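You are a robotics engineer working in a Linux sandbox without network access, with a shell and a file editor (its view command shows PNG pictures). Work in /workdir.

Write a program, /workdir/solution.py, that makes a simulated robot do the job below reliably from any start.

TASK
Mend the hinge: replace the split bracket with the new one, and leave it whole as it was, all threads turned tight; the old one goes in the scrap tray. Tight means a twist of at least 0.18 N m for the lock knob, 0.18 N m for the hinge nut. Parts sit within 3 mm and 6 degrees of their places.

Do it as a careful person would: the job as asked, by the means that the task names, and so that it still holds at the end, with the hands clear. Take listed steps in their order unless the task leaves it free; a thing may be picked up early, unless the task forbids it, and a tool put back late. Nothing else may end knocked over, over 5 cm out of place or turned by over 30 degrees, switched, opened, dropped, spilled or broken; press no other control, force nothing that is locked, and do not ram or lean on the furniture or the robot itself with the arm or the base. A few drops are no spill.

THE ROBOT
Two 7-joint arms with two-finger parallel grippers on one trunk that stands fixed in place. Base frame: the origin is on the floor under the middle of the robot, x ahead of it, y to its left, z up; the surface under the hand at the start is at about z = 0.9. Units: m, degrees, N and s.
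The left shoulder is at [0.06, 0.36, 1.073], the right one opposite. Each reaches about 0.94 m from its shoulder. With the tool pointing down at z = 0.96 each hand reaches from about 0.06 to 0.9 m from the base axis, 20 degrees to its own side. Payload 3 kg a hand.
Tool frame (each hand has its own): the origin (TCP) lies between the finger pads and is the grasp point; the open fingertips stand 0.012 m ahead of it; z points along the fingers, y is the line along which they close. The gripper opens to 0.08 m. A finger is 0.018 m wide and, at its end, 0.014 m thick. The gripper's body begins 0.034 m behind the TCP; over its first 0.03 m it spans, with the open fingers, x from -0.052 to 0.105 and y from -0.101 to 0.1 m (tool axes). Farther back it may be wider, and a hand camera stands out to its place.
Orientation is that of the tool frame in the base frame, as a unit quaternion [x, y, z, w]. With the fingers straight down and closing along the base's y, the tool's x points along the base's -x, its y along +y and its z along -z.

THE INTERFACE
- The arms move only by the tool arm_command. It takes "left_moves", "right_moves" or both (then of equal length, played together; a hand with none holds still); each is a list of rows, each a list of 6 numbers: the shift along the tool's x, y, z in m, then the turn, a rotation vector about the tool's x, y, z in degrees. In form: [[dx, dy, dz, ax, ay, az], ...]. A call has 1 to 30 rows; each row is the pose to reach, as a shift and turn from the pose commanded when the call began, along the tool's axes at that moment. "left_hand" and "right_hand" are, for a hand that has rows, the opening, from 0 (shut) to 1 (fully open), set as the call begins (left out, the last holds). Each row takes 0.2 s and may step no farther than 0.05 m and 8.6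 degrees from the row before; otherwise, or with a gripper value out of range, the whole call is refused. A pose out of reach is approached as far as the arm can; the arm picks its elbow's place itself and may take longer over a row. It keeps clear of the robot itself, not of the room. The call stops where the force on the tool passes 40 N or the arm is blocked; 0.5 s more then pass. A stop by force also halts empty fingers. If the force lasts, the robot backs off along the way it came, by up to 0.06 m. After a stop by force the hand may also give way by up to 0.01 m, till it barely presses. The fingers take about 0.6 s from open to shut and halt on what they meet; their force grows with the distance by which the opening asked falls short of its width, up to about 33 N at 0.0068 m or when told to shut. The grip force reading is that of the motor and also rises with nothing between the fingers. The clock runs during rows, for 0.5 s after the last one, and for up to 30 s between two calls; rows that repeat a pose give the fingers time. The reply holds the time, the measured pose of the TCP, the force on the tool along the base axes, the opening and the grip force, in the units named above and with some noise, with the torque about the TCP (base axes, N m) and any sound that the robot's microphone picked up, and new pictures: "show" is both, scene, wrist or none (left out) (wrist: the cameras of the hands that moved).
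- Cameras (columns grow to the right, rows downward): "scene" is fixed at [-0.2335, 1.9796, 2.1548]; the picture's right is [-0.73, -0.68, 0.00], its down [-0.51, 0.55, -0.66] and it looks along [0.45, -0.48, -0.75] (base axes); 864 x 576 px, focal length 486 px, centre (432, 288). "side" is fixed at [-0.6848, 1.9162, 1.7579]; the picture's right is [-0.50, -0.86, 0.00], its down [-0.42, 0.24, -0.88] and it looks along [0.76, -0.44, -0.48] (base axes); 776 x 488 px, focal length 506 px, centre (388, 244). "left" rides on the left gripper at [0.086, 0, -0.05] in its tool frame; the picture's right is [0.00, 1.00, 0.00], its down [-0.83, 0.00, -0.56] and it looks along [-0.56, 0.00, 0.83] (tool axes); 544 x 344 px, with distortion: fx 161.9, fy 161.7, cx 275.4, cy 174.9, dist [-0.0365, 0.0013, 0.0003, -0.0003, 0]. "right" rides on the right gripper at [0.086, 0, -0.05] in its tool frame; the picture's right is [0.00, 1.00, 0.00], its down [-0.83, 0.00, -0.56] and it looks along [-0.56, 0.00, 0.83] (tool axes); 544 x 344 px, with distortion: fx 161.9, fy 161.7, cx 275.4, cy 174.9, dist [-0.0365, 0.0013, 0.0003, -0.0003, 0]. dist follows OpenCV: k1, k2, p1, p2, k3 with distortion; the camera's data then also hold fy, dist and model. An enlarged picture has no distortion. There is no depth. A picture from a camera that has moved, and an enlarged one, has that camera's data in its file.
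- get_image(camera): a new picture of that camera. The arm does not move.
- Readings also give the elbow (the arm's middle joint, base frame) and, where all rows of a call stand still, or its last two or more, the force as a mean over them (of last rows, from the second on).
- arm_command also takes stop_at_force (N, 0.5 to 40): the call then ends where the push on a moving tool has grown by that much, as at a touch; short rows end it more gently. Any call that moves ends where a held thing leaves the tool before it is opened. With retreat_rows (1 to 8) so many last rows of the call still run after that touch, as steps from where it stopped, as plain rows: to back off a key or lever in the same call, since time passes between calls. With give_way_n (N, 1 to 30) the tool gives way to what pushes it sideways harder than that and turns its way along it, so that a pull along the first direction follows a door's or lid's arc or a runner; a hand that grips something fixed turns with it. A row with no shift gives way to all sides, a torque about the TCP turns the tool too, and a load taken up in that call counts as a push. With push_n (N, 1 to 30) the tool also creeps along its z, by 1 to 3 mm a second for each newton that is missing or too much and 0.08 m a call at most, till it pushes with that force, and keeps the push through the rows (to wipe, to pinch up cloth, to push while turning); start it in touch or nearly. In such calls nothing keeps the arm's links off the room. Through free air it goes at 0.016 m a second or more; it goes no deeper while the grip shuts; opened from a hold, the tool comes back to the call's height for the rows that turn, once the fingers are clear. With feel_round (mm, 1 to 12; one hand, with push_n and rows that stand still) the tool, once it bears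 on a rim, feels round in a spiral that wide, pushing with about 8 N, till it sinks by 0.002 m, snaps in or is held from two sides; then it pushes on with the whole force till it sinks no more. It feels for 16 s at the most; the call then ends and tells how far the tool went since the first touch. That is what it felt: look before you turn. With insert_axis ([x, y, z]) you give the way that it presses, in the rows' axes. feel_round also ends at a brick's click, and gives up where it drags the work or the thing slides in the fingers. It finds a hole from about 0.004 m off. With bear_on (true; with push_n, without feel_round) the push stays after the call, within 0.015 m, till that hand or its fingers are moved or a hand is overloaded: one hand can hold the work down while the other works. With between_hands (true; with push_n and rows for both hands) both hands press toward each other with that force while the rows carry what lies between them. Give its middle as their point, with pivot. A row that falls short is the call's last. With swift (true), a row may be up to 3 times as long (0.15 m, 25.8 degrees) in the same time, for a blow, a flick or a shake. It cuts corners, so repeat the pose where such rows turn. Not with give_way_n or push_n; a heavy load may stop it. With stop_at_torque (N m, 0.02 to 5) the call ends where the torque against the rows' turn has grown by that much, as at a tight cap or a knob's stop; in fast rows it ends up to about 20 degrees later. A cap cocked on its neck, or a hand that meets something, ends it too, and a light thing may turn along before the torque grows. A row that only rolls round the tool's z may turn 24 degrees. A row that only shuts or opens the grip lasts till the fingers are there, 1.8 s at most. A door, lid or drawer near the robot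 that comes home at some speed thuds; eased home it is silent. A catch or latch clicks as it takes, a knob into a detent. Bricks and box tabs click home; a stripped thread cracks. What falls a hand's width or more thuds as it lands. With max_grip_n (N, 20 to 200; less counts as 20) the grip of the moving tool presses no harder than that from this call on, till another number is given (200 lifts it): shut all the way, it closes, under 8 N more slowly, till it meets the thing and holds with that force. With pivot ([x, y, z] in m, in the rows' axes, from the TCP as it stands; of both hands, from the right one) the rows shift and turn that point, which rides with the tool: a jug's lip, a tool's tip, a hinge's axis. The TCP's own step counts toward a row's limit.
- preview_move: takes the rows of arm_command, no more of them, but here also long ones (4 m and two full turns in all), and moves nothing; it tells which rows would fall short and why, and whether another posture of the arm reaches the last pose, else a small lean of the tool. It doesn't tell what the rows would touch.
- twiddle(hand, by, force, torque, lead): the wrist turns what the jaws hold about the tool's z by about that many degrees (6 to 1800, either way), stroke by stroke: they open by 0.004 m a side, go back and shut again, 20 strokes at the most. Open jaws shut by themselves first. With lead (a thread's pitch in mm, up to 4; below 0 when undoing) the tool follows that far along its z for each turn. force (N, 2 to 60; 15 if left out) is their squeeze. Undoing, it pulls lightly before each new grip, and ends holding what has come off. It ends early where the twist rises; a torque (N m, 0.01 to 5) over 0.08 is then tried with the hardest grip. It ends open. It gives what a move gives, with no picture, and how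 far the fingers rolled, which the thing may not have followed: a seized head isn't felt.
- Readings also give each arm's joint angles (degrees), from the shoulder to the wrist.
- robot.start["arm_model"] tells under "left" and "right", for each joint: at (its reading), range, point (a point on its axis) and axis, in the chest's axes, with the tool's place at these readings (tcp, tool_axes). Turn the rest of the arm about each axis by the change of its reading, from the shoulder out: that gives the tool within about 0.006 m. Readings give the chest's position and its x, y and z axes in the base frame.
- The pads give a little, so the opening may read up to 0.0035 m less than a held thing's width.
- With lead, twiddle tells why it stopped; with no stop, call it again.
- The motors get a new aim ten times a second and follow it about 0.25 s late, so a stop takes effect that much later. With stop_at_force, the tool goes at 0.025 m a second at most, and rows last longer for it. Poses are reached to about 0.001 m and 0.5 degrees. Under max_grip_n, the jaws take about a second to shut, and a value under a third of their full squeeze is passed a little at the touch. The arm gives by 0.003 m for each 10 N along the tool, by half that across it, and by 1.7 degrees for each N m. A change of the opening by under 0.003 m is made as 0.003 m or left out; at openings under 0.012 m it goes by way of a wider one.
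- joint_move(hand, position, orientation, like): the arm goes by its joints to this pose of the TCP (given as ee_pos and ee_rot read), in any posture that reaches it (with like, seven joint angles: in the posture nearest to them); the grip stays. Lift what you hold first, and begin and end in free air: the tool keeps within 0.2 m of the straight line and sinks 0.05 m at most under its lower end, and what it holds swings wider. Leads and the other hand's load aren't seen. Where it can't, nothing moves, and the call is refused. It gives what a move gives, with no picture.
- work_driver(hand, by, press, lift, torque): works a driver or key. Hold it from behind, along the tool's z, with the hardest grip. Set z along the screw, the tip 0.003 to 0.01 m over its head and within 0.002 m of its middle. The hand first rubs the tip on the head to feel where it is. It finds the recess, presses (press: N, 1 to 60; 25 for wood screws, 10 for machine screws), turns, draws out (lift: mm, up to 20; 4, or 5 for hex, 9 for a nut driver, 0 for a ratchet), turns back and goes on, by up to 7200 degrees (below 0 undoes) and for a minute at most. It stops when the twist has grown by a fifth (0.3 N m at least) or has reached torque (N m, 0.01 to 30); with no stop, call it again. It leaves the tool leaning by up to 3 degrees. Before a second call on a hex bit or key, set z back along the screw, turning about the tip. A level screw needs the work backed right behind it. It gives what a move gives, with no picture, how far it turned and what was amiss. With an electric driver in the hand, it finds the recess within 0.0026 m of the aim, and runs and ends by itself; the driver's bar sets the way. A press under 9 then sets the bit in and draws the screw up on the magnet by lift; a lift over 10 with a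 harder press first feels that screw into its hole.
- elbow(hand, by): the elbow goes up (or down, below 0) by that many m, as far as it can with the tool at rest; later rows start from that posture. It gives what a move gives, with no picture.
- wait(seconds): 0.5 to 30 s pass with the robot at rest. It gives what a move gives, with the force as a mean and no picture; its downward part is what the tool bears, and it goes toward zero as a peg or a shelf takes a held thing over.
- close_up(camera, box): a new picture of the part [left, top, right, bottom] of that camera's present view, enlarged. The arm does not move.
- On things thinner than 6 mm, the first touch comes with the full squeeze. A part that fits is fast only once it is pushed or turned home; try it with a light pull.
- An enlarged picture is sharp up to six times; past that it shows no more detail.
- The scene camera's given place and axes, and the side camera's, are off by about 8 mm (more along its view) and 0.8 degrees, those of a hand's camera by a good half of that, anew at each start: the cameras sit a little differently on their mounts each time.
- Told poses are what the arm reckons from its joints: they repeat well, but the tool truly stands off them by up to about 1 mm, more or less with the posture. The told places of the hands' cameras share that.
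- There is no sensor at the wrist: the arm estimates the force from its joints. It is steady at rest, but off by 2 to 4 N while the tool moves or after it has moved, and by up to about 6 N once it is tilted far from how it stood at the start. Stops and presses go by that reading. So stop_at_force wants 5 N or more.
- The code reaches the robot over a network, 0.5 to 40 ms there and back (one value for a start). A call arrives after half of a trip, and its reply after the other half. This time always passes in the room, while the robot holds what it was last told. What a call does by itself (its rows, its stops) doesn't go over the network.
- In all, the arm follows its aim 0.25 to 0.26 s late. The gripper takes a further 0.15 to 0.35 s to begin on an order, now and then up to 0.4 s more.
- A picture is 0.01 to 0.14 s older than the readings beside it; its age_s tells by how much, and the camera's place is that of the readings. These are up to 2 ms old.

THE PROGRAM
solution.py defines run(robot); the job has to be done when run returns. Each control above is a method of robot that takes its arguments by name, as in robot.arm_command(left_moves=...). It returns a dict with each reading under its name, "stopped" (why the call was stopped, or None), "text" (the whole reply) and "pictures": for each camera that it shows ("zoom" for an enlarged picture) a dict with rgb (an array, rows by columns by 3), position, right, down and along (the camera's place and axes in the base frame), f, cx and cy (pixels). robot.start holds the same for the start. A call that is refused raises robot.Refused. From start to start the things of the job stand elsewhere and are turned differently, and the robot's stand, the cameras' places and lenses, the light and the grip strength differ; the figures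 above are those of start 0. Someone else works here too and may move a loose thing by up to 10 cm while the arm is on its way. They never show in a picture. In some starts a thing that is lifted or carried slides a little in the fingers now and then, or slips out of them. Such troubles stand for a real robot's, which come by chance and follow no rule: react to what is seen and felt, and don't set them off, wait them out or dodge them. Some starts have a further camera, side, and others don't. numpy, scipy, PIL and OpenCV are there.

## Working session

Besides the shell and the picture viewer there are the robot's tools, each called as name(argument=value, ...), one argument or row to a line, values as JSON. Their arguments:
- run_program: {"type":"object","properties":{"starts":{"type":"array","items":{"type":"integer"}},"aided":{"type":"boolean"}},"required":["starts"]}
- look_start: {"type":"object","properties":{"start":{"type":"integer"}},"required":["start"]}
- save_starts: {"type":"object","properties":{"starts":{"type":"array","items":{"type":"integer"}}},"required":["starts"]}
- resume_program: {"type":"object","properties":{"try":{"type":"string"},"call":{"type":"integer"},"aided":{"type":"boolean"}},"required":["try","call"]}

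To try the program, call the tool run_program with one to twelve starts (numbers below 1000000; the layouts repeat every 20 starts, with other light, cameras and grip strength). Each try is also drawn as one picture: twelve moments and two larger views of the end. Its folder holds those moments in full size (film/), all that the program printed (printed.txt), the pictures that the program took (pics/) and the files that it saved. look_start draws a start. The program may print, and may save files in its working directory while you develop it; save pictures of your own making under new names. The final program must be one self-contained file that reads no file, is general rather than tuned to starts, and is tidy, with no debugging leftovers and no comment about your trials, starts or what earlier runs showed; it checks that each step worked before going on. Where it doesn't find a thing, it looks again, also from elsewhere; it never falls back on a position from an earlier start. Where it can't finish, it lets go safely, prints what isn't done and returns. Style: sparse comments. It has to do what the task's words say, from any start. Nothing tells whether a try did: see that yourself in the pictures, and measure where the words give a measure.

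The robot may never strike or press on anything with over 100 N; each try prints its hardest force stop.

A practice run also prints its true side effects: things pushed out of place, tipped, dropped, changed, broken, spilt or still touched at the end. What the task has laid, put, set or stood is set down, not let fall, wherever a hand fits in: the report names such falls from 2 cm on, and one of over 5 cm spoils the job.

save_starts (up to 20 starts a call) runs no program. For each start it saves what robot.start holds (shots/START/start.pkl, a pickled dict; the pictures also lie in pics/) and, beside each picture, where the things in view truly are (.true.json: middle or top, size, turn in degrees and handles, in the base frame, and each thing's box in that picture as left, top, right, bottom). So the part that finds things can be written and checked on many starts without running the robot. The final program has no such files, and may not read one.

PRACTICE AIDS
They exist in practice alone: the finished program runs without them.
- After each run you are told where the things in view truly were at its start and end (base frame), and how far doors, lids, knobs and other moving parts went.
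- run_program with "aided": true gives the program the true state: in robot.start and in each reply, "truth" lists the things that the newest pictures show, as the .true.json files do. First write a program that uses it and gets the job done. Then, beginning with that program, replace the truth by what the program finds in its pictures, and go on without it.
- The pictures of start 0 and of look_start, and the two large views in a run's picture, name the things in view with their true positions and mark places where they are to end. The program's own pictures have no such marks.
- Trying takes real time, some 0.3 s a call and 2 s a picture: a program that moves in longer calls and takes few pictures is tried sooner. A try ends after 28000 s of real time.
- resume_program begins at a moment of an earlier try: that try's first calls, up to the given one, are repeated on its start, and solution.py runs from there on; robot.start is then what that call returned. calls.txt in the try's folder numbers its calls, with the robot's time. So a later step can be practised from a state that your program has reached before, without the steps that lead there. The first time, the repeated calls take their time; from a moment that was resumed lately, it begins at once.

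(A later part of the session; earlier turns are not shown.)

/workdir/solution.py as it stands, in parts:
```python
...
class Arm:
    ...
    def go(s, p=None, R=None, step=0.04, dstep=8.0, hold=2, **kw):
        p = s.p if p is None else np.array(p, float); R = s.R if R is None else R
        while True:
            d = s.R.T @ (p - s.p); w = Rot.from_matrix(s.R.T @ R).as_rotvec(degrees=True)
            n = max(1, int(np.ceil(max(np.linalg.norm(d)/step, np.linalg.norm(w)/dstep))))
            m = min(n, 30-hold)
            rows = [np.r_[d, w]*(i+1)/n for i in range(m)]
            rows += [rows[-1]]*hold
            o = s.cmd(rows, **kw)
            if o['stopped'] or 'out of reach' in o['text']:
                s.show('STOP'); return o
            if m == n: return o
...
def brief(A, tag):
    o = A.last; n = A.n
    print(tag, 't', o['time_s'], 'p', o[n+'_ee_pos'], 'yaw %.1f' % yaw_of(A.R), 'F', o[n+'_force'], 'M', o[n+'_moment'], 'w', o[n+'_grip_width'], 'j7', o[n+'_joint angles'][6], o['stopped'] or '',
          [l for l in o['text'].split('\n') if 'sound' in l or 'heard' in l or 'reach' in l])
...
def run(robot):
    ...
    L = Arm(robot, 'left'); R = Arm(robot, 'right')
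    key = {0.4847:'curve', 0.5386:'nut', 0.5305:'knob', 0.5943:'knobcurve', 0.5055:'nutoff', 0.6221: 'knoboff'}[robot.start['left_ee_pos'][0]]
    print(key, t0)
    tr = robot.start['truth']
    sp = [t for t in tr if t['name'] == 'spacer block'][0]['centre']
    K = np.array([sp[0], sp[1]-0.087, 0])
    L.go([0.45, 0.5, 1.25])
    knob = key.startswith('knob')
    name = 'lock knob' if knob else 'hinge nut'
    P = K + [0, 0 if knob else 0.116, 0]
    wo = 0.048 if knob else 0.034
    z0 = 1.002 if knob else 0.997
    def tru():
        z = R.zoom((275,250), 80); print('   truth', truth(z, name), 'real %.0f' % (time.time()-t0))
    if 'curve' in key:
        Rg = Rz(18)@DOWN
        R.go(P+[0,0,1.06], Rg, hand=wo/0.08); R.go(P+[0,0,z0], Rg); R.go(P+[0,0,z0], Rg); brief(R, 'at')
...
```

```bash
cd /workdir; f(){ sed -e 's/(\[0.[0-9]*, 0.018, 0.986\], -90.0, 0), //' -e 's/ \[\]$//' -e 's/stopped in row.*/STOPPED/' $1 | cut -c1-150; }; f runs/006_start0/printed.txt | head -22 | cut -d' ' -f1,2,9-; echo; f runs/006_start1/printed.txt | head -34;  echo; f runs/006_start10/printed.txt | sed -n 22,45p; echo;  f runs/006_start2/printed.txt | sed -n 12,36p
```

```text
curve 1798214469.6553266
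at t 17.8 F [-0.7, -0.7, -0.9] M [0.17, -0.27, -0.11] w 0.0337 j7 26.2 
grip t 17.8 F [-1.1, 0.0, -0.9] M [0.25, -0.24, -0.11] w 0.0247 j7 26.2 
roll -2 yaw 19.8 F [-1.6, -0.6, -1.1] M [0.22, -0.32, -0.07] w 0.0247 j7 24.2 
roll -2 yaw 21.6 F [-1.2, -1.2, -1.0] M [0.39, -0.27, -0.13] w 0.0247 j7 22.6 
roll -2 yaw 23.8 F [-0.9, -0.3, -1.3] M [0.36, -0.18, -0.12] w 0.0247 j7 20.5 
roll -2 yaw 25.8 F [-1.7, -0.4, -1.3] M [0.23, -0.23, -0.12] w 0.0247 j7 18.6 
roll -4 yaw 29.7 F [-3.4, 0.8, -0.5] M [0.3, -0.15, 0.03] w 0.0247 j7 14.8 
roll -4 yaw 33.9 F [-3.0, 1.0, -0.7] M [0.27, -0.12, 0.03] w 0.0247 j7 10.9 
roll -4 yaw 37.9 F [-2.7, 0.4, -0.5] M [0.29, -0.01, 0.04] w 0.0247 j7 7.1 
roll -10 yaw 47.8 F [-2.2, -0.6, -0.4] M [0.26, -0.14, -0.02] w 0.0247 j7 -2.3 
  0)] real 70
roll -10 yaw 57.8 F [-3.3, 1.0, 0.3] M [0.27, -0.09, 0.06] w 0.0247 j7 -11.7 
  0)] real 77
roll -10 yaw 67.8 F [-2.5, 0.1, 0.7] M [0.29, 0.08, 0.16] w 0.0247 j7 -21.3 
  0)] real 84
roll 10 yaw 57.9 F [-2.4, -0.2, 1.4] M [0.42, -0.02, 0.05] w 0.0247 j7 -11.9 
  0)] real 92
roll 10 yaw 47.8 F [-2.2, -0.4, 0.1] M [0.24, -0.05, -0.05] w 0.0247 j7 -2.5 
  0)] real 99
roll 10 yaw 37.9 F [-2.3, -0.6, 0.1] M [0.26, -0.13, -0.03] w 0.0247 j7 6.8 
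  0)] real 106

nut 1798214400.8891566
at t 7.7 p [0.605, 0.0759, 0.9977] yaw -54.3 F [-1.6, -0.7, 1.3] M [0.18, -0.17, 0.01] w 0.0343 j7 96.5 
undo 0 t 11.2 p [0.6055, 0.0761, 0.9982] yaw -125.7 F [-1.5, -0.6, 1.6] M [0.19, -0.04, 0.09] w 0.0248 j7 -174.9 
back t 14.7 p [0.6047, 0.0763, 0.9974] yaw -54.2 F [-1.7, -0.2, -0.3] M [0.1, -0.17, -0.03] w 0.0338 j7 96.1 
undo 1 t 18.2 p [0.6058, 0.0765, 0.9981] yaw -125.5 F [2.8, 1.8, -0.1] M [0.16, 0.0, 0.0] w 0.0247 j7 -175.4 
back t 22.2 p [0.6046, 0.0752, 0.9998] yaw -54.3 F [-1.0, -0.5, 0.6] M [0.09, -0.14, 0.0] w 0.0347 j7 96.0 
undo 2 t 25.5 p [0.6051, 0.0758, 1.0014] yaw -125.8 F [-1.6, -1.4, 2.4] M [0.15, -0.21, -0.07] w 0.0252 j7 -175.5 
back t 29.0 p [0.6048, 0.0763, 0.9983] yaw -54.3 F [-0.8, -0.4, 0.6] M [0.15, -0.15, -0.04] w 0.0342 j7 96.0 
undo 3 t 32.5 p [0.6056, 0.0763, 0.9989] yaw -125.6 F [2.0, 3.2, -9.8] M [0.2, -0.09, -0.08] w 0.0247 j7 -175.8 
  pull t 33.4 p [0.6056, 0.0763, 0.9989] yaw -125.6 F [2.9, 3.8, -13.8] M [0.23, -0.16, -0.08] w 0.0247 j7 -175.8 
   truth [([0.605, 0.076, 0.989], -18.0, 0)] real 139
back t 37.9 p [0.6039, 0.076, 1.0038] yaw -54.3 F [-1.1, 0.1, 2.7] M [0.02, -0.07, -0.01] w 0.0347 j7 95.9 
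undo 4 t 41.4 p [0.6053, 0.0758, 1.0046] yaw -126.1 F [-3.7, -1.5, 4.4] M [-0.02, -0.42, -0.01] w 0.0247 j7 -175.7 
  pull t 42.3 p [0.6053, 0.0758, 1.0046] yaw -126.1 F [-2.7, 0.3, -1.0] M [0.08, -0.36, -0.04] w 0.0247 j7 -175.7 
   truth [([0.605, 0.076, 0.99], -90.0, 0)] real 179
back t 47.0 p [0.6048, 0.0758, 0.9999] yaw -54.4 F [-0.5, -0.8, 0.5] M [0.17, -0.02, -0.02] w 0.0347 j7 95.9 
undo 5 t 50.5 p [0.6055, 0.0762, 1.0002] yaw -125.9 F [-1.1, -0.5, -9.9] M [0.26, -0.09, -0.03] w 0.0248 j7 -176.3 
  pull t 51.4 p [0.6055, 0.0762, 1.0002] yaw -126.0 F [-1.8, -0.7, -15.5] M [0.27, -0.09, -0.02] w 0.0248 j7 -176.1 
   truth [([0.605, 0.076, 0.991], -164.0, 0)] real 221
back t 56.5 p [0.6049, 0.0758, 1.0056] yaw -54.3 F [-1.8, -0.6, 0.4] M [0.16, -0.18, 0.05] w 0.0338 j7 94.9 
undo 6 t 60.0 p [0.6053, 0.0764, 1.0062] yaw -125.4 F [3.8, 3.7, 1.1] M [-0.01, 0.0, -0.13] w 0.0245 j7 -177.2 
  pull t 61.0 p [0.6053, 0.0764, 1.0062] yaw -125.4 F [4.0, 3.4, -0.9] M [-0.04, -0.01, -0.12] w 0.0245 j7 -177.2 
   truth [([0.605, 0.076, 0.992], 125.0, 0)] real 265
back t 65.2 p [0.6042, 0.076, 1.0021] yaw -54.4 F [-0.9, 0.3, 0.5] M [0.1, -0.11, -0.03] w 0.0343 j7 95.3 
undo 7 t 69.0 p [0.605, 0.0751, 1.0059] yaw -125.9 F [-1.5, -0.5, -0.8] M [0.07, -0.14, -0.03] w 0.0248 j7 -177.0 
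  pull t 69.9 p [0.6052, 0.0753, 1.0083] yaw -126.0 F [-1.3, 0.6, -0.3] M [-0.01, -0.11, -0.08] w 0.0248 j7 -177.0 
   truth [([0.605, 0.075, 0.999], 47.0, 0)] real 297
   truth [([0.605, 0.076, 1.019], 47.0, 0)] real 300
over t 74.0 p [0.6052, 0.0758, 1.0116] yaw -126.0 F [-2.4, -1.2, 0.3] M [0.2, -0.19, -0.12] w 0.0248 j7 -177.1 
STOP | time_s: 76.2 | ee_pos: [0.6052, 0.076, 1.0012] | ee_rot: [0.891, 0.454, 0.003, 0.0] | force: [-0.3, -0.9, 1.2] | moment: [0.01, 0.03, -0.17] | 
touch t 76.2 p [0.6052, 0.076, 1.0012] yaw -126.0 F [-0.3, -0.9, 1.2] M [0.01, 0.03, -0.17] w 0.0248 j7 -176.2 STOPPED
   truth [([0.605, 0.076, 0.992], 47.0, 0)] real 317
on 0 t 78.8 p [0.6052, 0.076, 1.001] yaw 123.3 F [0.6, -2.2, 0.7] M [0.17, -0.03, 0.02] w 0.0248 j7 -72.9 STOPPED
   truth [([0.605, 0.076, 0.991], -64.0, 0)] real 334

  pull t 60.8 p [0.5546, 0.0755, 1.0058] yaw -126.3 F [-0.9, 1.8, -4.3] M [-0.2, 0.06, 0.06] w 0.0245 j7 -171.0 
   truth [([0.555, 0.076, 0.992], 126.0, 0)] real 262
back t 64.9 p [0.5551, 0.076, 1.0023] yaw -54.6 F [1.2, -0.4, 2.0] M [-0.15, 0.21, -0.02] w 0.0342 j7 99.8 
undo 7 t 68.4 p [0.5551, 0.0765, 1.0072] yaw -126.3 F [0.5, 1.2, 1.0] M [-0.1, 0.06, 0.03] w 0.0248 j7 -170.7 
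  pull t 69.3 p [0.5552, 0.0766, 1.009] yaw -126.4 F [-0.1, -0.1, 0.4] M [0.06, -0.03, 0.04] w 0.0248 j7 -170.7 
   truth [([0.555, 0.077, 0.998], 53.0, 0)] real 295
   truth [([0.555, 0.076, 1.018], 53.0, 0)] real 298
over t 73.5 p [0.5564, 0.0761, 1.0103] yaw -126.4 F [-1.0, 0.2, 0.5] M [0.0, 0.01, 0.13] w 0.0248 j7 -170.9 
STOP | time_s: 75.2 | ee_pos: [0.5554, 0.0767, 1.0031] | ee_rot: [0.893, 0.451, 0.002, -0.002] | force: [-2.6, 0.6, -0.4] | moment: [0.03, -0.06, 0.14
touch t 75.2 p [0.5554, 0.0767, 1.0031] yaw -126.4 F [-2.6, 0.6, -0.4] M [0.03, -0.06, 0.14] w 0.0248 j7 -170.6 STOPPED
   truth [([0.555, 0.076, 0.992], 48.0, 0)] real 312
on 0 t 78.4 p [0.5546, 0.0764, 1.0021] yaw -54.4 F [-8.2, 3.0, 1.9] M [-0.13, 0.01, 0.07] w 0.0248 j7 100.1 
   truth [([0.555, 0.076, 0.991], 119.0, 0)] real 333
back t 82.4 p [0.5575, 0.0748, 1.0013] yaw -125.5 F [-1.0, -0.1, 0.4] M [0.0, 0.06, 0.02] w 0.0338 j7 -172.1 
on 1 t 85.9 p [0.5549, 0.0765, 1.0004] yaw -54.5 F [-2.9, 2.1, 2.1] M [-0.03, 0.19, 0.1] w 0.0248 j7 100.1 
   truth [([0.555, 0.076, 0.99], -167.0, 0)] real 363
back t 90.0 p [0.5561, 0.0754, 1.0006] yaw -125.7 F [-0.3, 0.4, 0.3] M [-0.07, 0.16, 0.03] w 0.0338 j7 -171.7 
on 2 t 93.7 p [0.5553, 0.0756, 0.9996] yaw -54.6 F [1.9, 0.8, 5.7] M [-0.21, 0.23, 0.12] w 0.0245 j7 99.6 
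   truth [([0.555, 0.076, 0.989], -97.0, 0)] real 395
back t 97.4 p [0.5543, 0.0759, 0.9982] yaw -125.7 F [-0.1, 0.3, 1.4] M [-0.09, 0.2, 0.12] w 0.0346 j7 -172.3 
on 3 t 101.0 p [0.5553, 0.0755, 0.9972] yaw -54.6 F [-1.1, -3.1, 1.7] M [0.04, 0.09, 0.11] w 0.0252 j7 99.7 
   truth [([0.555, 0.076, 0.989], -25.0, 0)] real 426
back t 104.4 p [0.5547, 0.0772, 0.9969] yaw -125.8 F [-0.4, -0.6, 0.8] M [0.0, -0.09, 0.09] w 0.0342 j7 -172.2 
on 4 t 107.9 p [0.5548, 0.0762, 0.9962] yaw -54.7 F [1.6, 2.5, 3.4] M [-0.05, 0.22, 0.13] w 0.0245 j7 99.5 

back t 38.3 p [0.6054, -0.0903, 1.0063] yaw -54.5 F [1.5, 0.7, -0.8] M [-0.16, 0.23, -0.05] w 0.0479 j7 83.6 
undo 4 t 41.8 p [0.6056, -0.0901, 1.0075] yaw -125.6 F [2.2, -1.6, -5.1] M [-0.34, -0.07, -0.01] w 0.0409 j7 -194.6 
  pull t 42.7 p [0.6056, -0.0901, 1.0075] yaw -125.6 F [3.2, -1.5, -7.4] M [-0.32, -0.09, -0.02] w 0.0409 j7 -194.6 
   truth [([0.605, -0.091, 0.995], -90.0, 0)] real 161
back t 47.1 p [0.6041, -0.089, 1.0066] yaw -54.3 F [1.0, -1.2, -0.5] M [0.04, 0.3, 0.01] w 0.0479 j7 83.4 
undo 5 t 50.7 p [0.6058, -0.0893, 1.0076] yaw -125.4 F [4.8, 2.1, -7.7] M [-0.24, -0.18, 0.05] w 0.0409 j7 -195.1 
  pull t 51.6 p [0.6058, -0.0893, 1.0076] yaw -125.5 F [5.1, 3.5, -11.7] M [-0.27, -0.25, 0.04] w 0.0409 j7 -195.1 
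   truth [([0.604, -0.09, 0.996], -162.0, 0)] real 192
back t 56.2 p [0.6047, -0.091, 1.0076] yaw -54.3 F [0.1, 0.4, -1.7] M [-0.18, 0.16, 0.05] w 0.0479 j7 83.2 
undo 6 t 59.8 p [0.6049, -0.0908, 1.0113] yaw -125.7 F [-0.3, -0.7, -1.2] M [-0.05, 0.07, 0.07] w 0.0409 j7 -195.8 
  pull t 60.8 p [0.6048, -0.0908, 1.0134] yaw -125.9 F [-0.1, 0.8, -1.7] M [-0.21, 0.04, 0.03] w 0.0409 j7 -195.8 
   truth [([0.604, -0.089, 1.001], 127.0, 1)] real 226
   truth [([0.604, -0.087, 1.021], 127.0, 1)] real 231
over t 64.8 p [0.6069, -0.0891, 1.0148] yaw -125.9 F [-0.6, 0.2, -1.3] M [-0.11, -0.03, 0.02] w 0.0409 j7 -195.7 
STOP | time_s: 66.3 | ee_pos: [0.6049, -0.0903, 1.0084] | ee_rot: [0.891, 0.455, 0.003, 0.0] | force: [-4.3, -2.8, -1.1] | moment: [-0.15, 0.07, 0.11]
touch t 66.3 p [0.6049, -0.0903, 1.0084] yaw -125.9 F [-4.3, -2.8, -1.1] M [-0.15, 0.07, 0.11] w 0.0409 j7 -195.3 STOPPED
   truth [([0.604, -0.089, 0.996], 127.0, 0)] real 243
on 0 t 69.4 p [0.6055, -0.0903, 1.0079] yaw -53.8 F [-8.2, -5.2, 2.0] M [-0.19, 0.12, -0.2] w 0.0409 j7 82.4 
   truth [([0.604, -0.09, 0.995], -161.0, 0)] real 262
back t 73.3 p [0.6081, -0.0893, 1.0073] yaw -125.5 F [0.0, 0.3, 0.3] M [-0.06, 0.25, -0.01] w 0.0479 j7 -196.7 
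on 1 t 76.8 p [0.6045, -0.0874, 1.0067] yaw -54.1 F [-2.5, 2.2, 1.0] M [0.08, 0.1, -0.09] w 0.0403 j7 82.8 
   truth [([0.606, -0.091, 0.994], -31.0, 0)] real 290
back t 80.3 p [0.6045, -0.0922, 1.0059] yaw -125.5 F [-0.3, -0.3, 0.0] M [-0.07, 0.08, -0.02] w 0.0483 j7 -197.4 
on 2 t 83.8 p [0.6068, -0.0908, 1.0053] yaw -54.0 F [4.7, -0.6, 0.6] M [-0.41, 0.35, -0.01] w 0.0403 j7 82.3 
   truth [([0.606, -0.089, 0.993], 41.0, 0)] real 315
```

```bash
cd /workdir; cat > bird0.py <<'EOF'
import pickle,json,glob,cv2,numpy as np
def proj(c,P):
    d=P-c['position']; z=d@c['along']; x=d@c['right']/z; y=d@c['down']/z
    if 'dist' in c:
        k1,k2,p1,p2,k3=c['dist']; r=x*x+y*y; g=1+k1*r+k2*r*r
        x,y=x*g+2*p1*x*y+p2*(r+2*x*x), y*g+p1*(r+2*y*y)+2*p2*x*y
    u=c['f']*x+c['cx']; v=c.get('fy',c['f'])*y+c['cy']
    u[z<0.01]=-1
    return u,v
acc=[]
rel=[]
for s in range(20):
    d=pickle.load(open(f'shots/{s}/start.pkl','rb'))
    T={}
    for f in glob.glob(f'shots/{s}/pics/*.true.json'):
        for t in json.load(open(f))['things']: T[t['name']]=t
    K=np.array(T['spacer block']['centre'])-[0,0.087,0]
    b=T['bracket']; rel.append((b['centre'][0]-K[0],b['centre'][1]-K[1],b['yaw']))
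    yy,xx=np.meshgrid(np.arange(0.75,-0.6,-0.001),np.arange(0.35,-0.3,-0.001))
    P=np.stack([xx+K[0],yy+K[1],xx*0+0.9],-1)
    for n in('left','right'):
        c=d['pictures'][n]; u,v=proj(c,P)
        im=cv2.remap(c['rgb'],u.astype('f4'),v.astype('f4'),1).astype('f4')
        im[(u<0)|(u>543)|(v<0)|(v>225)]=np.nan
        acc.append(im.astype('f2'))
m=np.nan_to_num(np.nanmedian(np.array(acc),0).astype('f4'))
m=(255*(m/255)**0.7).astype('u1')[...,::-1].copy()
px=lambda x,y:(int((0.75-y)*1000),int((0.35-x)*1000))
for x in np.arange(-0.3,0.36,0.1): cv2.line(m,px(x,0.75),px(x,-0.6),(90,90,90)); cv2.putText(m,'%.1f'%x,px(x,0.75),0,0.4,(0,255,255))
for y in np.arange(-0.6,0.76,0.1): cv2.line(m,px(0.35,y),px(-0.3,y),(90,90,90)); cv2.putText(m,'%.1f'%y,px(-0.29,y),0,0.4,(0,255,255))
for i,(x,y,a) in enumerate(rel):
    e=0.101*np.array([np.cos(np.radians(a)),np.sin(np.radians(a))])
    cv2.arrowedLine(m,px(x-e[0],y-e[1]),px(x+e[0],y+e[1]),(0,255,0),1,tipLength=0.05); cv2.putText(m,str(i),px(x+e[0],y+e[1]),0,0.4,(0,255,0))
cv2.imwrite('v/a.png',m)
EOF
python3 bird0.py 2>&1 | grep -v Warn
```

```text
(no output)
```

View /workdir/v/a.png

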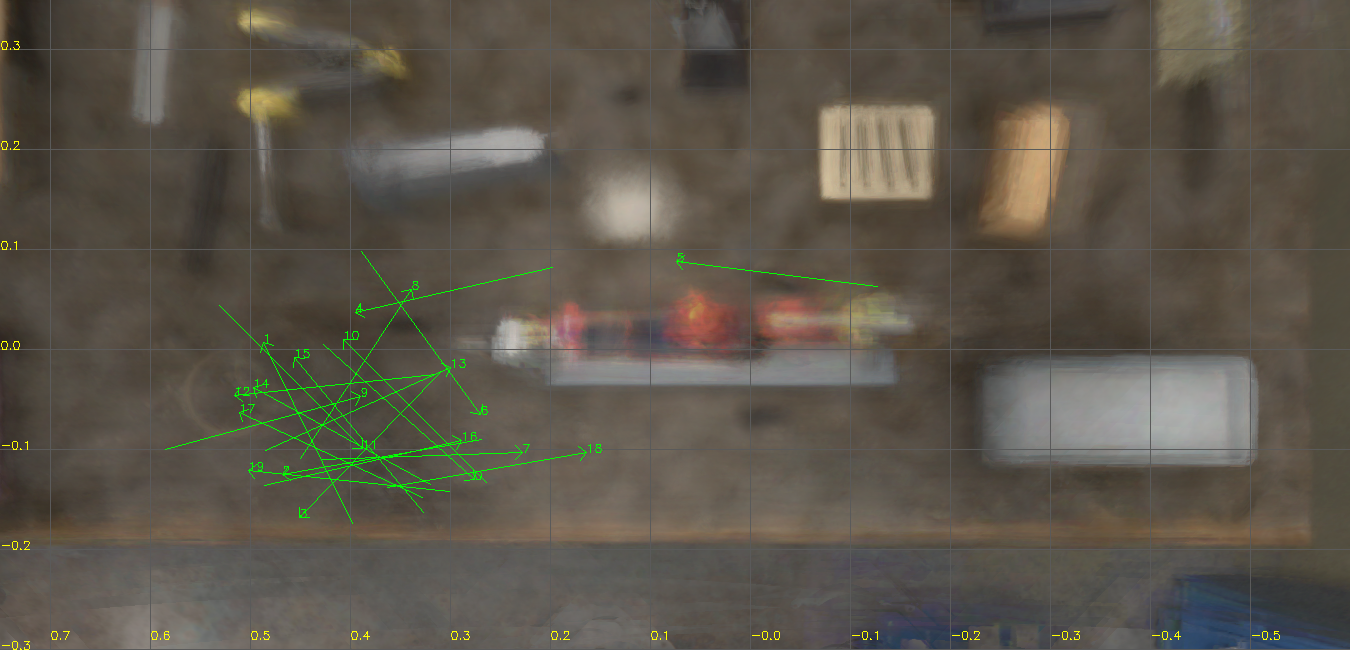

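```bash
cd /workdir; cat > aided1.py <<'EOF'
import time, pickle
import numpy as np, cv2
from scipy.spatial.transform import Rotation as Rot

DOWN = np.diag([-1.0, 1.0, -1.0])
def Rz(d): return Rot.from_euler('z', d, degrees=True).as_matrix()
def Ry(d): return Rot.from_euler('y', d, degrees=True).as_matrix()
def Rx(d): return Rot.from_euler('x', d, degrees=True).as_matrix()
def wrap(a): return (a + 180) % 360 - 180
T0 = time.time()
LOG = open('log.txt', 'w', buffering=1)
def log(*a): print('%4.0f' % (time.time()-T0), *a, file=LOG)
DATA = open('data.pkl', 'wb')
CAM_P = np.array([0.086, 0, -0.05]); CAM_R = np.array([[0, 1, 0], [-0.8266, 0, -0.5628], [-0.5628, 0, 0.8266]]).T
np.set_printoptions(precision=4, suppress=True)

class Arm:
    def __init__(s, robot, name):
        s.r, s.n = robot, name
        s.side = 1 if name == 'left' else -1
        s.sh = np.array([0.06, 0.36*s.side])
        s.yaw = 0
        s.read(robot.start); s.sync()
    def read(s, o):
        s.last = o
        s.p = np.array(o[s.n+'_ee_pos'], float); s.R = Rot.from_quat(o[s.n+'_ee_rot']).as_matrix()
        s.w = o[s.n+'_grip_width']
        return o
    def sync(s):
        s.ap, s.aR = s.p.copy(), s.R.copy()
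        s.yaw += wrap(np.degrees(np.arctan2(-s.R[1,0], -s.R[0,0])) - s.yaw)
    def brief(s, tag):
        o = s.last; n = s.n
        extra = [l for l in o['text'].split('\n') if not l.startswith(('left_', 'right_', 'chest', 'time_s', 'left joints', 'right joints'))]
        log(n[0], tag, 't', o['time_s'], 'p', o[n+'_ee_pos'], 'yaw %.1f' % s.yaw, 'F', o[n+'_force'], 'M', o[n+'_moment'][2], 'w', s.w, o[n+'_grip_force'], 'j', [o[n+'_joint angles'][i] for i in (0,3,6)], extra or '')
    def cmd(s, rows, **kw):
        if 'hand' in kw: kw[s.n+'_hand'] = kw.pop('hand')/0.08
        j7 = s.last[s.n+'_joint angles'][6]
        o = s.read(s.r.arm_command(**{s.n+'_moves': [list(map(float, r)) for r in rows]}, **kw))
        if o['stopped'] or 'out of reach' in o['text']:
            s.yaw += s.side*(o[s.n+'_joint angles'][6]-j7)
            s.sync(); s.brief('STOP'); return False
        r = np.array(rows[-1], float)
        s.ap = s.ap + s.aR @ r[:3]; s.aR = s.aR @ Rot.from_rotvec(r[3:], degrees=True).as_matrix()
        s.yaw -= r[5]; s.yaw += wrap(np.degrees(np.arctan2(-s.aR[1,0], -s.aR[0,0])) - s.yaw)
        return True
    def az(s, p): return np.degrees(np.arctan2(p[1]-s.sh[1], p[0]-s.sh[0]))
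    def mid(s, p): return s.az(p) - 45*s.side
    def branch(s, p, yaw): return s.mid(p) + wrap(yaw - s.mid(p))
    def go(s, p=None, yaw=None, tilt=np.eye(3), step=0.045, hold=1, fine=False, **kw):
        p = s.ap if p is None else np.array(p, float); yaw = s.yaw if yaw is None else yaw
        k = max(1, int(np.ceil(abs(yaw-s.yaw)/150)))
        p0, y0 = s.ap.copy(), s.yaw
        for j in range(1, k+1):
            pj = p0 + (p-p0)*j/k; R = Rz(y0+(yaw-y0)*j/k) @ tilt @ DOWN
            d = s.aR.T @ (pj - s.ap); w = Rot.from_matrix(s.aR.T @ R).as_rotvec(degrees=True)
            n = max(1, int(np.ceil(max(np.linalg.norm(d)/step, np.linalg.norm(w)/(18 if np.linalg.norm(w[:2]) < 3 else 8)))))
            n = min(n, 28)
            rows = [np.r_[d, w]*(i+1)/n for i in range(n)]
            if j == k: rows += [rows[-1]]*hold
            if not s.cmd(rows, **dict(kw, **({'swift': True} if np.linalg.norm(w)/n > 8.3 else {}))): return False
        if fine:
            for _ in range(2):
                if np.linalg.norm(s.p-p) < 0.0004 and np.degrees(Rot.from_matrix(s.R.T@R).magnitude()) < 0.25: break
                if _ == 0: s.cmd([[0]*6]); 
                s.sync()
                d = s.aR.T @ (p - s.ap); w = Rot.from_matrix(s.aR.T @ R).as_rotvec(degrees=True)
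                s.cmd([np.r_[d, w]]*2)
        return True
    def grip(s, w, **kw): return s.cmd([[0]*6], hand=w, **kw)
    def stroke(s, p, by, w, **kw):
        d = s.aR.T @ (p - s.ap); n = int(np.ceil(abs(by)/24 - 1e-6))
        return s.cmd([[0]*6] + [[*(d*(i+1)/n), 0, 0, by*(i+1)/n] for i in range(n)], hand=w, **kw)
    def snap(s, tag, pts=None):
        if pts is None:
            o = s.r.get_image(camera=s.n); pic = o['pictures'][s.n]
        else:
            q = (np.array(pts) - (s.p + s.R @ CAM_P)) @ (s.R @ CAM_R)
            q = q[q[:, 2] > 0.01]
            xy = q[:, :2]/q[:, 2:]; r = np.minimum((xy**2).sum(1, keepdims=True), 5)
            uv = xy*(1-0.0365*r+0.0013*r*r)*161.9 + [275.4, 174.9]
            lo = np.clip(uv.min(0)-8, 0, [500, 300]); hi = np.clip(uv.max(0)+8, lo+40, [544, 344])
            o = s.r.close_up(camera=s.n, box=[int(v) for v in (*lo, *hi)]); pic = o['pictures']['zoom']
        tr = o['truth']
        d = dict(pic); d['rgb'] = cv2.imencode('.png', pic['rgb'])[1]
        pickle.dump(dict(tag=tag, arm=s.n, pic=d, truth=tr, p=s.p, R=s.R, w=s.w, t=s.last['time_s']), DATA); DATA.flush()
        return tr

# name: truth name, origin offset along yaw, s range, half width, height, seat z, seat s, grasp s, tcp above bottom, opening
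P = dict(
 nutB=('hinge nut', 0, (-.013,.013), .013, .016, .978, .116, 0, .018, .035),
 nutA=('hinge nut', 0, (-.013,.013), .013, .016, .978, .058, 0, .018, .035),
 knob=('lock knob', -.0015, (-.022,.022), .022, .023, .978, 0, 0, .023, .050),
 cheek=('hinge cheek', .054, (-.023,.131), .023, .008, .970, 0, .048, .013, .052),
 spacer=('spacer block', 0, (-.043,.043), .013, .022, .948, .087, 0, .018, .038),
 handle=('handle arm', -.0735, (-.17,.023), .023, .020, .953, 0, -.075, .014, .034),
 ring=('friction ring', 0, (-.022,.022), .022, .008, .948, 0, 0, .013, .054),
 old=('split bracket', .077, (-.024,.178), .024, .028, .920, 0, .07, .0335, .05),
 new=('bracket', .077, (-.024,.178), .024, .028, .920, 0, .07, .0335, .05))

def box(k, pos, th, m=0.006):
    _, _, (a, b), hw, h = P[k][:5]
    return np.array([pos + Rz(th) @ [x, y, z] for x in (a-m, b+m) for y in (-hw-m, hw+m) for z in (0, h)])

class Job:
    def __init__(s, robot):
        s.r = robot; s.L = Arm(robot, 'left'); s.R = Arm(robot, 'right'); s.cur = None
        tr = robot.start['truth']
        sp = [t for t in tr if t['name'] == 'spacer block'][0]['centre']
        s.K = np.array([sp[0], sp[1]-0.087, 0])
        s.pose = {k: s.seat(k) for k in P}
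        s.pose['new'] = s.pick_truth('new', tr, None)
    def seat(s, k): return s.K + [0, P[k][6], P[k][5]], 90.0
    def pick_truth(s, k, tr, near):
        c = [t for t in tr if t['name'] == P[k][0]]
        if not c: return None
        if near is not None: c.sort(key=lambda t: np.linalg.norm(np.array(t['centre'])-near))
        t = c[0]; a = np.radians(t['yaw'])
        log('   truth', k, t['centre'], t['yaw'], t['tilt'], t['foot_top_z'])
        return np.array(t['centre']) + [P[k][1]*np.cos(a), P[k][1]*np.sin(a), -P[k][4]/2], wrap(t['yaw']+180)
    def use(s, A):
        B = s.R if A is s.L else s.L
        if s.cur is not A:
            B.go([B.p[0], B.p[1], max(B.p[2], 1.1)], hold=0)
            q = np.array([0.36, 0.52*B.side, 1.2]); B.go(q, B.mid(q)+30*B.side, hold=0)
        s.cur = A
    def travel(s, A, p, yaw, z=1.05, **kw):
        z = max(z, p[2])
        if A.ap[2] < z - 0.002: A.go([A.ap[0], A.ap[1], z], hold=0)
        if p[2] < z - 0.002: A.go([p[0], p[1], z], yaw, hold=0)
        return A.go(p, yaw, **kw)
    def calib(s, A):
        s.use(A)
        c = s.K + [0, 0.058, 0.994]
        pts = [c + [x, y, 0] for x in (-.03, .03) for y in (-.085, .08)]
        m = round(A.mid(c)/90)*90
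        for dy, d, h, tl in ((0, .04, .09, 0), (0, .0, .13, 0), (0, .12, .06, -20), (90, .05, .08, 0), (-90, .05, .08, 0), (-90, -.0, .11, 0)):
            yaw = dy if True else 0
            yaw = {0: 0, 90: -90*A.side, -90: -180*A.side}[dy]
            Rm = Rz(yaw) @ Ry(tl) @ DOWN
            p = c + Rz(yaw) @ [-d, 0, h+0.05] - Rm @ CAM_P
            A.go(p, yaw, tilt=Ry(tl), hold=2); A.brief('calib'); A.snap('calib', pts)
    def grasp_pose(s, A, k, yaw=None):
        pos, th = s.pose[k]
        g = pos + Rz(th) @ [P[k][7], 0, P[k][8]]
        if yaw is None: yaw = A.branch(g, th if A is s.R else th+180)
        return g, yaw
    def look(s, A, k, yaw):
        for _ in range(4):
            pos, th = s.pose[k]
            g, y = s.grasp_pose(A, k, yaw(th) if yaw else None)
            s.travel(A, [g[0], g[1], 1.06], y, hold=2)
            tr = A.snap('look ' + k, box(k, pos, th, 0.05))
            t = s.pick_truth(k, tr, pos)
            if t is None or np.linalg.norm(t[0][:2]-pos[:2]) > 0.02:
                t = s.pick_truth(k, A.snap('wide ' + k), pos)
            if t is None: raise RuntimeError('lost ' + k)
            if np.linalg.norm(t[0]-pos) > 0.004: log('MOVED', k, pos, t[0]); s.pose[k] = t; continue
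            if pos[2] < 0.91: s.pose[k] = pos, th = t
            g, y = s.grasp_pose(A, k, yaw(th) if yaw else None)
            A.go([g[0], g[1], pos[2]+P[k][4]+0.025], y, hand=P[k][9], fine=True)
            t = s.pick_truth(k, A.snap('pre ' + k, box(k, pos, th)), pos)
            if t is not None and np.linalg.norm(t[0]-pos) < 0.004: return g, y
            log('MOVED late', k)
            if t is not None: s.pose[k] = t
        raise RuntimeError('restless ' + k)
    def inhand(s, A, k, tag):
        d, dth = s.held
        pos = A.p + Rz(A.yaw) @ d; th = A.yaw + dth
        t = s.pick_truth(k, A.snap(tag + ' ' + k, box(k, pos, th)), pos)
        if t is None: log('NOT SEEN in hand', k, A.w); return
        e = Rz(-A.yaw) @ (t[0]-pos)
        log('   in hand', k, tag, e, wrap(t[1]-th), A.w)
        if np.linalg.norm(e) > 0.02: raise RuntimeError('dropped ' + k)
        if np.linalg.norm(e) > 0.0018: s.held = Rz(-A.yaw) @ (t[0]-A.p), wrap(t[1]-A.yaw)
    def pick(s, A, k, yaw=None):
        s.use(A)
        g, y = s.look(A, k, yaw)
        A.go(g, y, stop_at_force=8); A.brief('at ' + k)
        A.grip(0); A.brief('grip ' + k)
        pos, th = s.pose[k]
        s.held = Rz(-y) @ (pos - A.p), wrap(th - y)
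        s.inhand(A, k, 'grip')
        top = 0.99 + P[k][8]
        if pos[2] > 0.91: A.go([g[0], g[1], top], stop_at_force=15)
        else: A.go([g[0], g[1], g[2]+0.03])
        A.brief('lifted ' + k); s.inhand(A, k, 'lift')
    def tool_for(s, A, pos, th):
        d, dth = s.held
        y = A.branch(pos, th - dth)
        return pos - Rz(y) @ d, y
    def put(s, A, k, pos, th, over, release=True):
        g, y = s.tool_for(A, pos, th)
        s.travel(A, g + [0, 0, over], y, z=1.008+P[k][8], fine=True); A.brief('over ' + k)
        s.inhand(A, k, 'over')
        g, y = s.tool_for(A, pos, th)
        A.go(g + [0, 0, over], y, fine=True)
        A.go(g - [0, 0, 0.0015], y, stop_at_force=7); A.brief('down ' + k); log('   short by', A.p[2]-g[2])
        if A.p[2]-g[2] > 0.003:
            s.inhand(A, k, 'stuck'); raise RuntimeError('stuck ' + k)
        if not release: return
        A.grip(P[k][9]); A.brief('open ' + k)
        s.pose[k] = pos, th
        A.go([g[0], g[1], max(g[2]+0.02, pos[2]+P[k][4]+0.025)], hold=2); A.sync()
        s.pick_truth(k, A.snap('after ' + k, box(k, pos, th)), pos)
    def studs(s, A, tag):
        pts = [s.K + [x, y, z] for x in (-.03, .03) for y in (-.03, .145) for z in (.94, .99)]
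        y = -90*A.side
        s.travel(A, s.K + [0, 0.058-0.04*A.side, 1.06], y, hold=2); A.snap('studs ' + tag, pts)
        A.snap('wide studs ' + tag)
    def ends(s, A, k, c):
        m = A.mid(c)
        if k == 'knob': m = 18 + round((m-18)/36)*36
        return m - 144, m + 144
    def unscrew(s, A, k):
        s.use(A)
        lo, hi = s.ends(A, k, s.pose[k][0])
        g, y = s.look(A, k, lambda th: lo)
        A.go(g, y, stop_at_force=8); A.brief('at ' + k)
        adv = (0.00125 if k == 'knob' else 0.001)*0.8
        for i in range(12):
            z0 = A.p[2]
            pull = 0.002 if (i+1)*adv > 0.0048 else 0
            A.stroke(g + [0, 0, (i+1)*adv + pull], -288, 0); A.brief('undo %d rise %.4f' % (i, A.p[2]-z0))
            if pull and A.p[2]-z0 > adv + 0.0008:
                z1 = A.p[2]; A.go(A.ap + [0, 0, 0.003], hold=0); A.brief('pull')
                if A.p[2]-z1 > 0.002: break
            A.stroke(g + [0, 0, (i+1)*adv], 288, P[k][9])
        s.held = np.array([0, 0, -P[k][8]]), 0
        A.go([g[0], g[1], 1.008+P[k][8]]); 
        t = s.pick_truth(k, A.snap('lift ' + k, box(k, A.p - [0, 0, P[k][8]], 0)), A.p)
        s.held = s.held[0], wrap(t[1]-A.yaw)
    def screw(s, A, k):
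        def yaw(th): return A.branch(s.pose[k][0], 0 if k != 'knob' else wrap(5*(th+18+90))/5)
        s.pick(A, k, yaw)
        c, _ = s.seat(k)
        m = A.mid(c); hi = m + 144
        s.put(A, k, c + [0, 0, 0.006], hi + s.held[1], 0.008, release=False)
        adv = (0.00125 if k == 'knob' else 0.001)*0.8
        g = A.ap.copy(); z = A.p[2]; turned = 0
        for i in range(12):
            y0 = A.yaw; z0 = A.p[2]
            z -= adv
            kw = dict(stop_at_torque=0.35) if (i+1)*adv > 0.0048 else {}
            ok = A.stroke(np.r_[g[:2] if i == 0 else c[:2], z - (0.001 if i == 0 else 0)], 288, 0, **kw); A.brief('on %d sink %.4f' % (i, z0-A.p[2]))
            if i == 0:
                z1 = A.p[2]; A.go(np.r_[A.ap[:2], z+0.002], hold=0); A.brief('pull test %.4f' % (A.p[2]-z1))
            if not ok:
                M = [A.last[A.n+'_moment'][2]]
                for j in range(4):
                    A.cmd([[0,0,0,0,0,3]]); M.append(A.last[A.n+'_moment'][2])
                A.grip(P[k][9]); b = A.last[A.n+'_moment'][2]
                log('   twist', M, b)
                if np.median(M[-3:]) - b > 0.22: break
                z += adv*(1-(y0-A.yaw)/288)
            A.stroke(np.r_[c[:2], z], -(hi-A.yaw), P[k][9])
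        A.go(np.r_[c[:2], 1.04], hold=2); A.sync()
        s.pick_truth(k, A.snap('after ' + k, box(k, c, 0)), c)
    def park(s, A, k, x, y, th):
        if th is None: th = s.held[1]
        s.put(A, k, s.K + [x, y, 0.9], th, 0.012)
    def run(s):
        L, R = s.L, s.R
        s.calib(R); s.calib(L)
        for y in (0.25, 0.45):
            L.go(s.K + [-0.05, y, 1.15], 0, hold=2); L.snap('survey')
        s.unscrew(L, 'nutB'); s.park(L, 'nutB', -0.085, 0.12, None)
        s.unscrew(L, 'nutA'); s.park(L, 'nutA', -0.085, 0.06, None)
        s.unscrew(R, 'knob'); s.park(R, 'knob', -0.085, -0.085, None)
        s.studs(R, 'cheek')
        s.pick(L, 'cheek'); s.park(L, 'cheek', -0.145, -0.01, 90)
        s.studs(L, 'spacer')
        s.pick(L, 'spacer'); s.park(L, 'spacer', 0.10, 0.16, 0)
        s.pick(R, 'handle'); s.park(R, 'handle', -0.15, -0.07, 90)
        s.studs(R, 'ring')
        s.pick(R, 'ring'); s.park(R, 'ring', -0.085, -0.165, 0)
        s.studs(R, 'old')
        R.go(s.K + [-0.1, -0.35, 1.13], 0, hold=2); tr = R.snap('tray'); R.snap('tray', [s.K + [-0.065+x, -0.35+y, 0.93] for x in (-.07, .07) for y in (-.15, .15)])
        t = [t for t in tr if t['name'] == 'hinge scrap'][0]; log(t)
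        s.pick(R, 'old'); s.put(R, 'old', np.array(t['top']) - [0, 0.077, 0], 90, 0.035)
        s.studs(R, 'bare')
        A = L if s.pose['new'][0][1] > s.K[1] + 0.1 else R
        s.pick(A, 'new'); s.put(A, 'new', *s.seat('new'), 0.07)
        s.pick(L, 'spacer'); s.put(L, 'spacer', *s.seat('spacer'), 0.042)
        s.pick(R, 'ring', lambda th: R.branch(s.pose['ring'][0], 0)); s.put(R, 'ring', *s.seat('ring'), 0.042)
        s.pick(R, 'handle'); s.put(R, 'handle', *s.seat('handle'), 0.037)
        s.pick(L, 'cheek'); s.put(L, 'cheek', *s.seat('cheek'), 0.02)
        s.use(R); s.screw(R, 'knob'); s.use(L); s.screw(L, 'nutA'); s.screw(L, 'nutB')
        s.studs(L, 'end')
def run(robot):
    Job(robot).run()
EOF
cp aided1.py solution.py; python3 -c "import solution"; rm -f log.txt data.pkl
```

```text
(no output)
```

```bash
cd /workdir; sed -i 's/wrap(5\*(th+18+90))\/5/wrap(10*th)\/10/; s/0.10, 0.16, 0)/0.095, 0.17, 0)/' aided1.py; cp aided1.py solution.py
```

```text
(no output)
```

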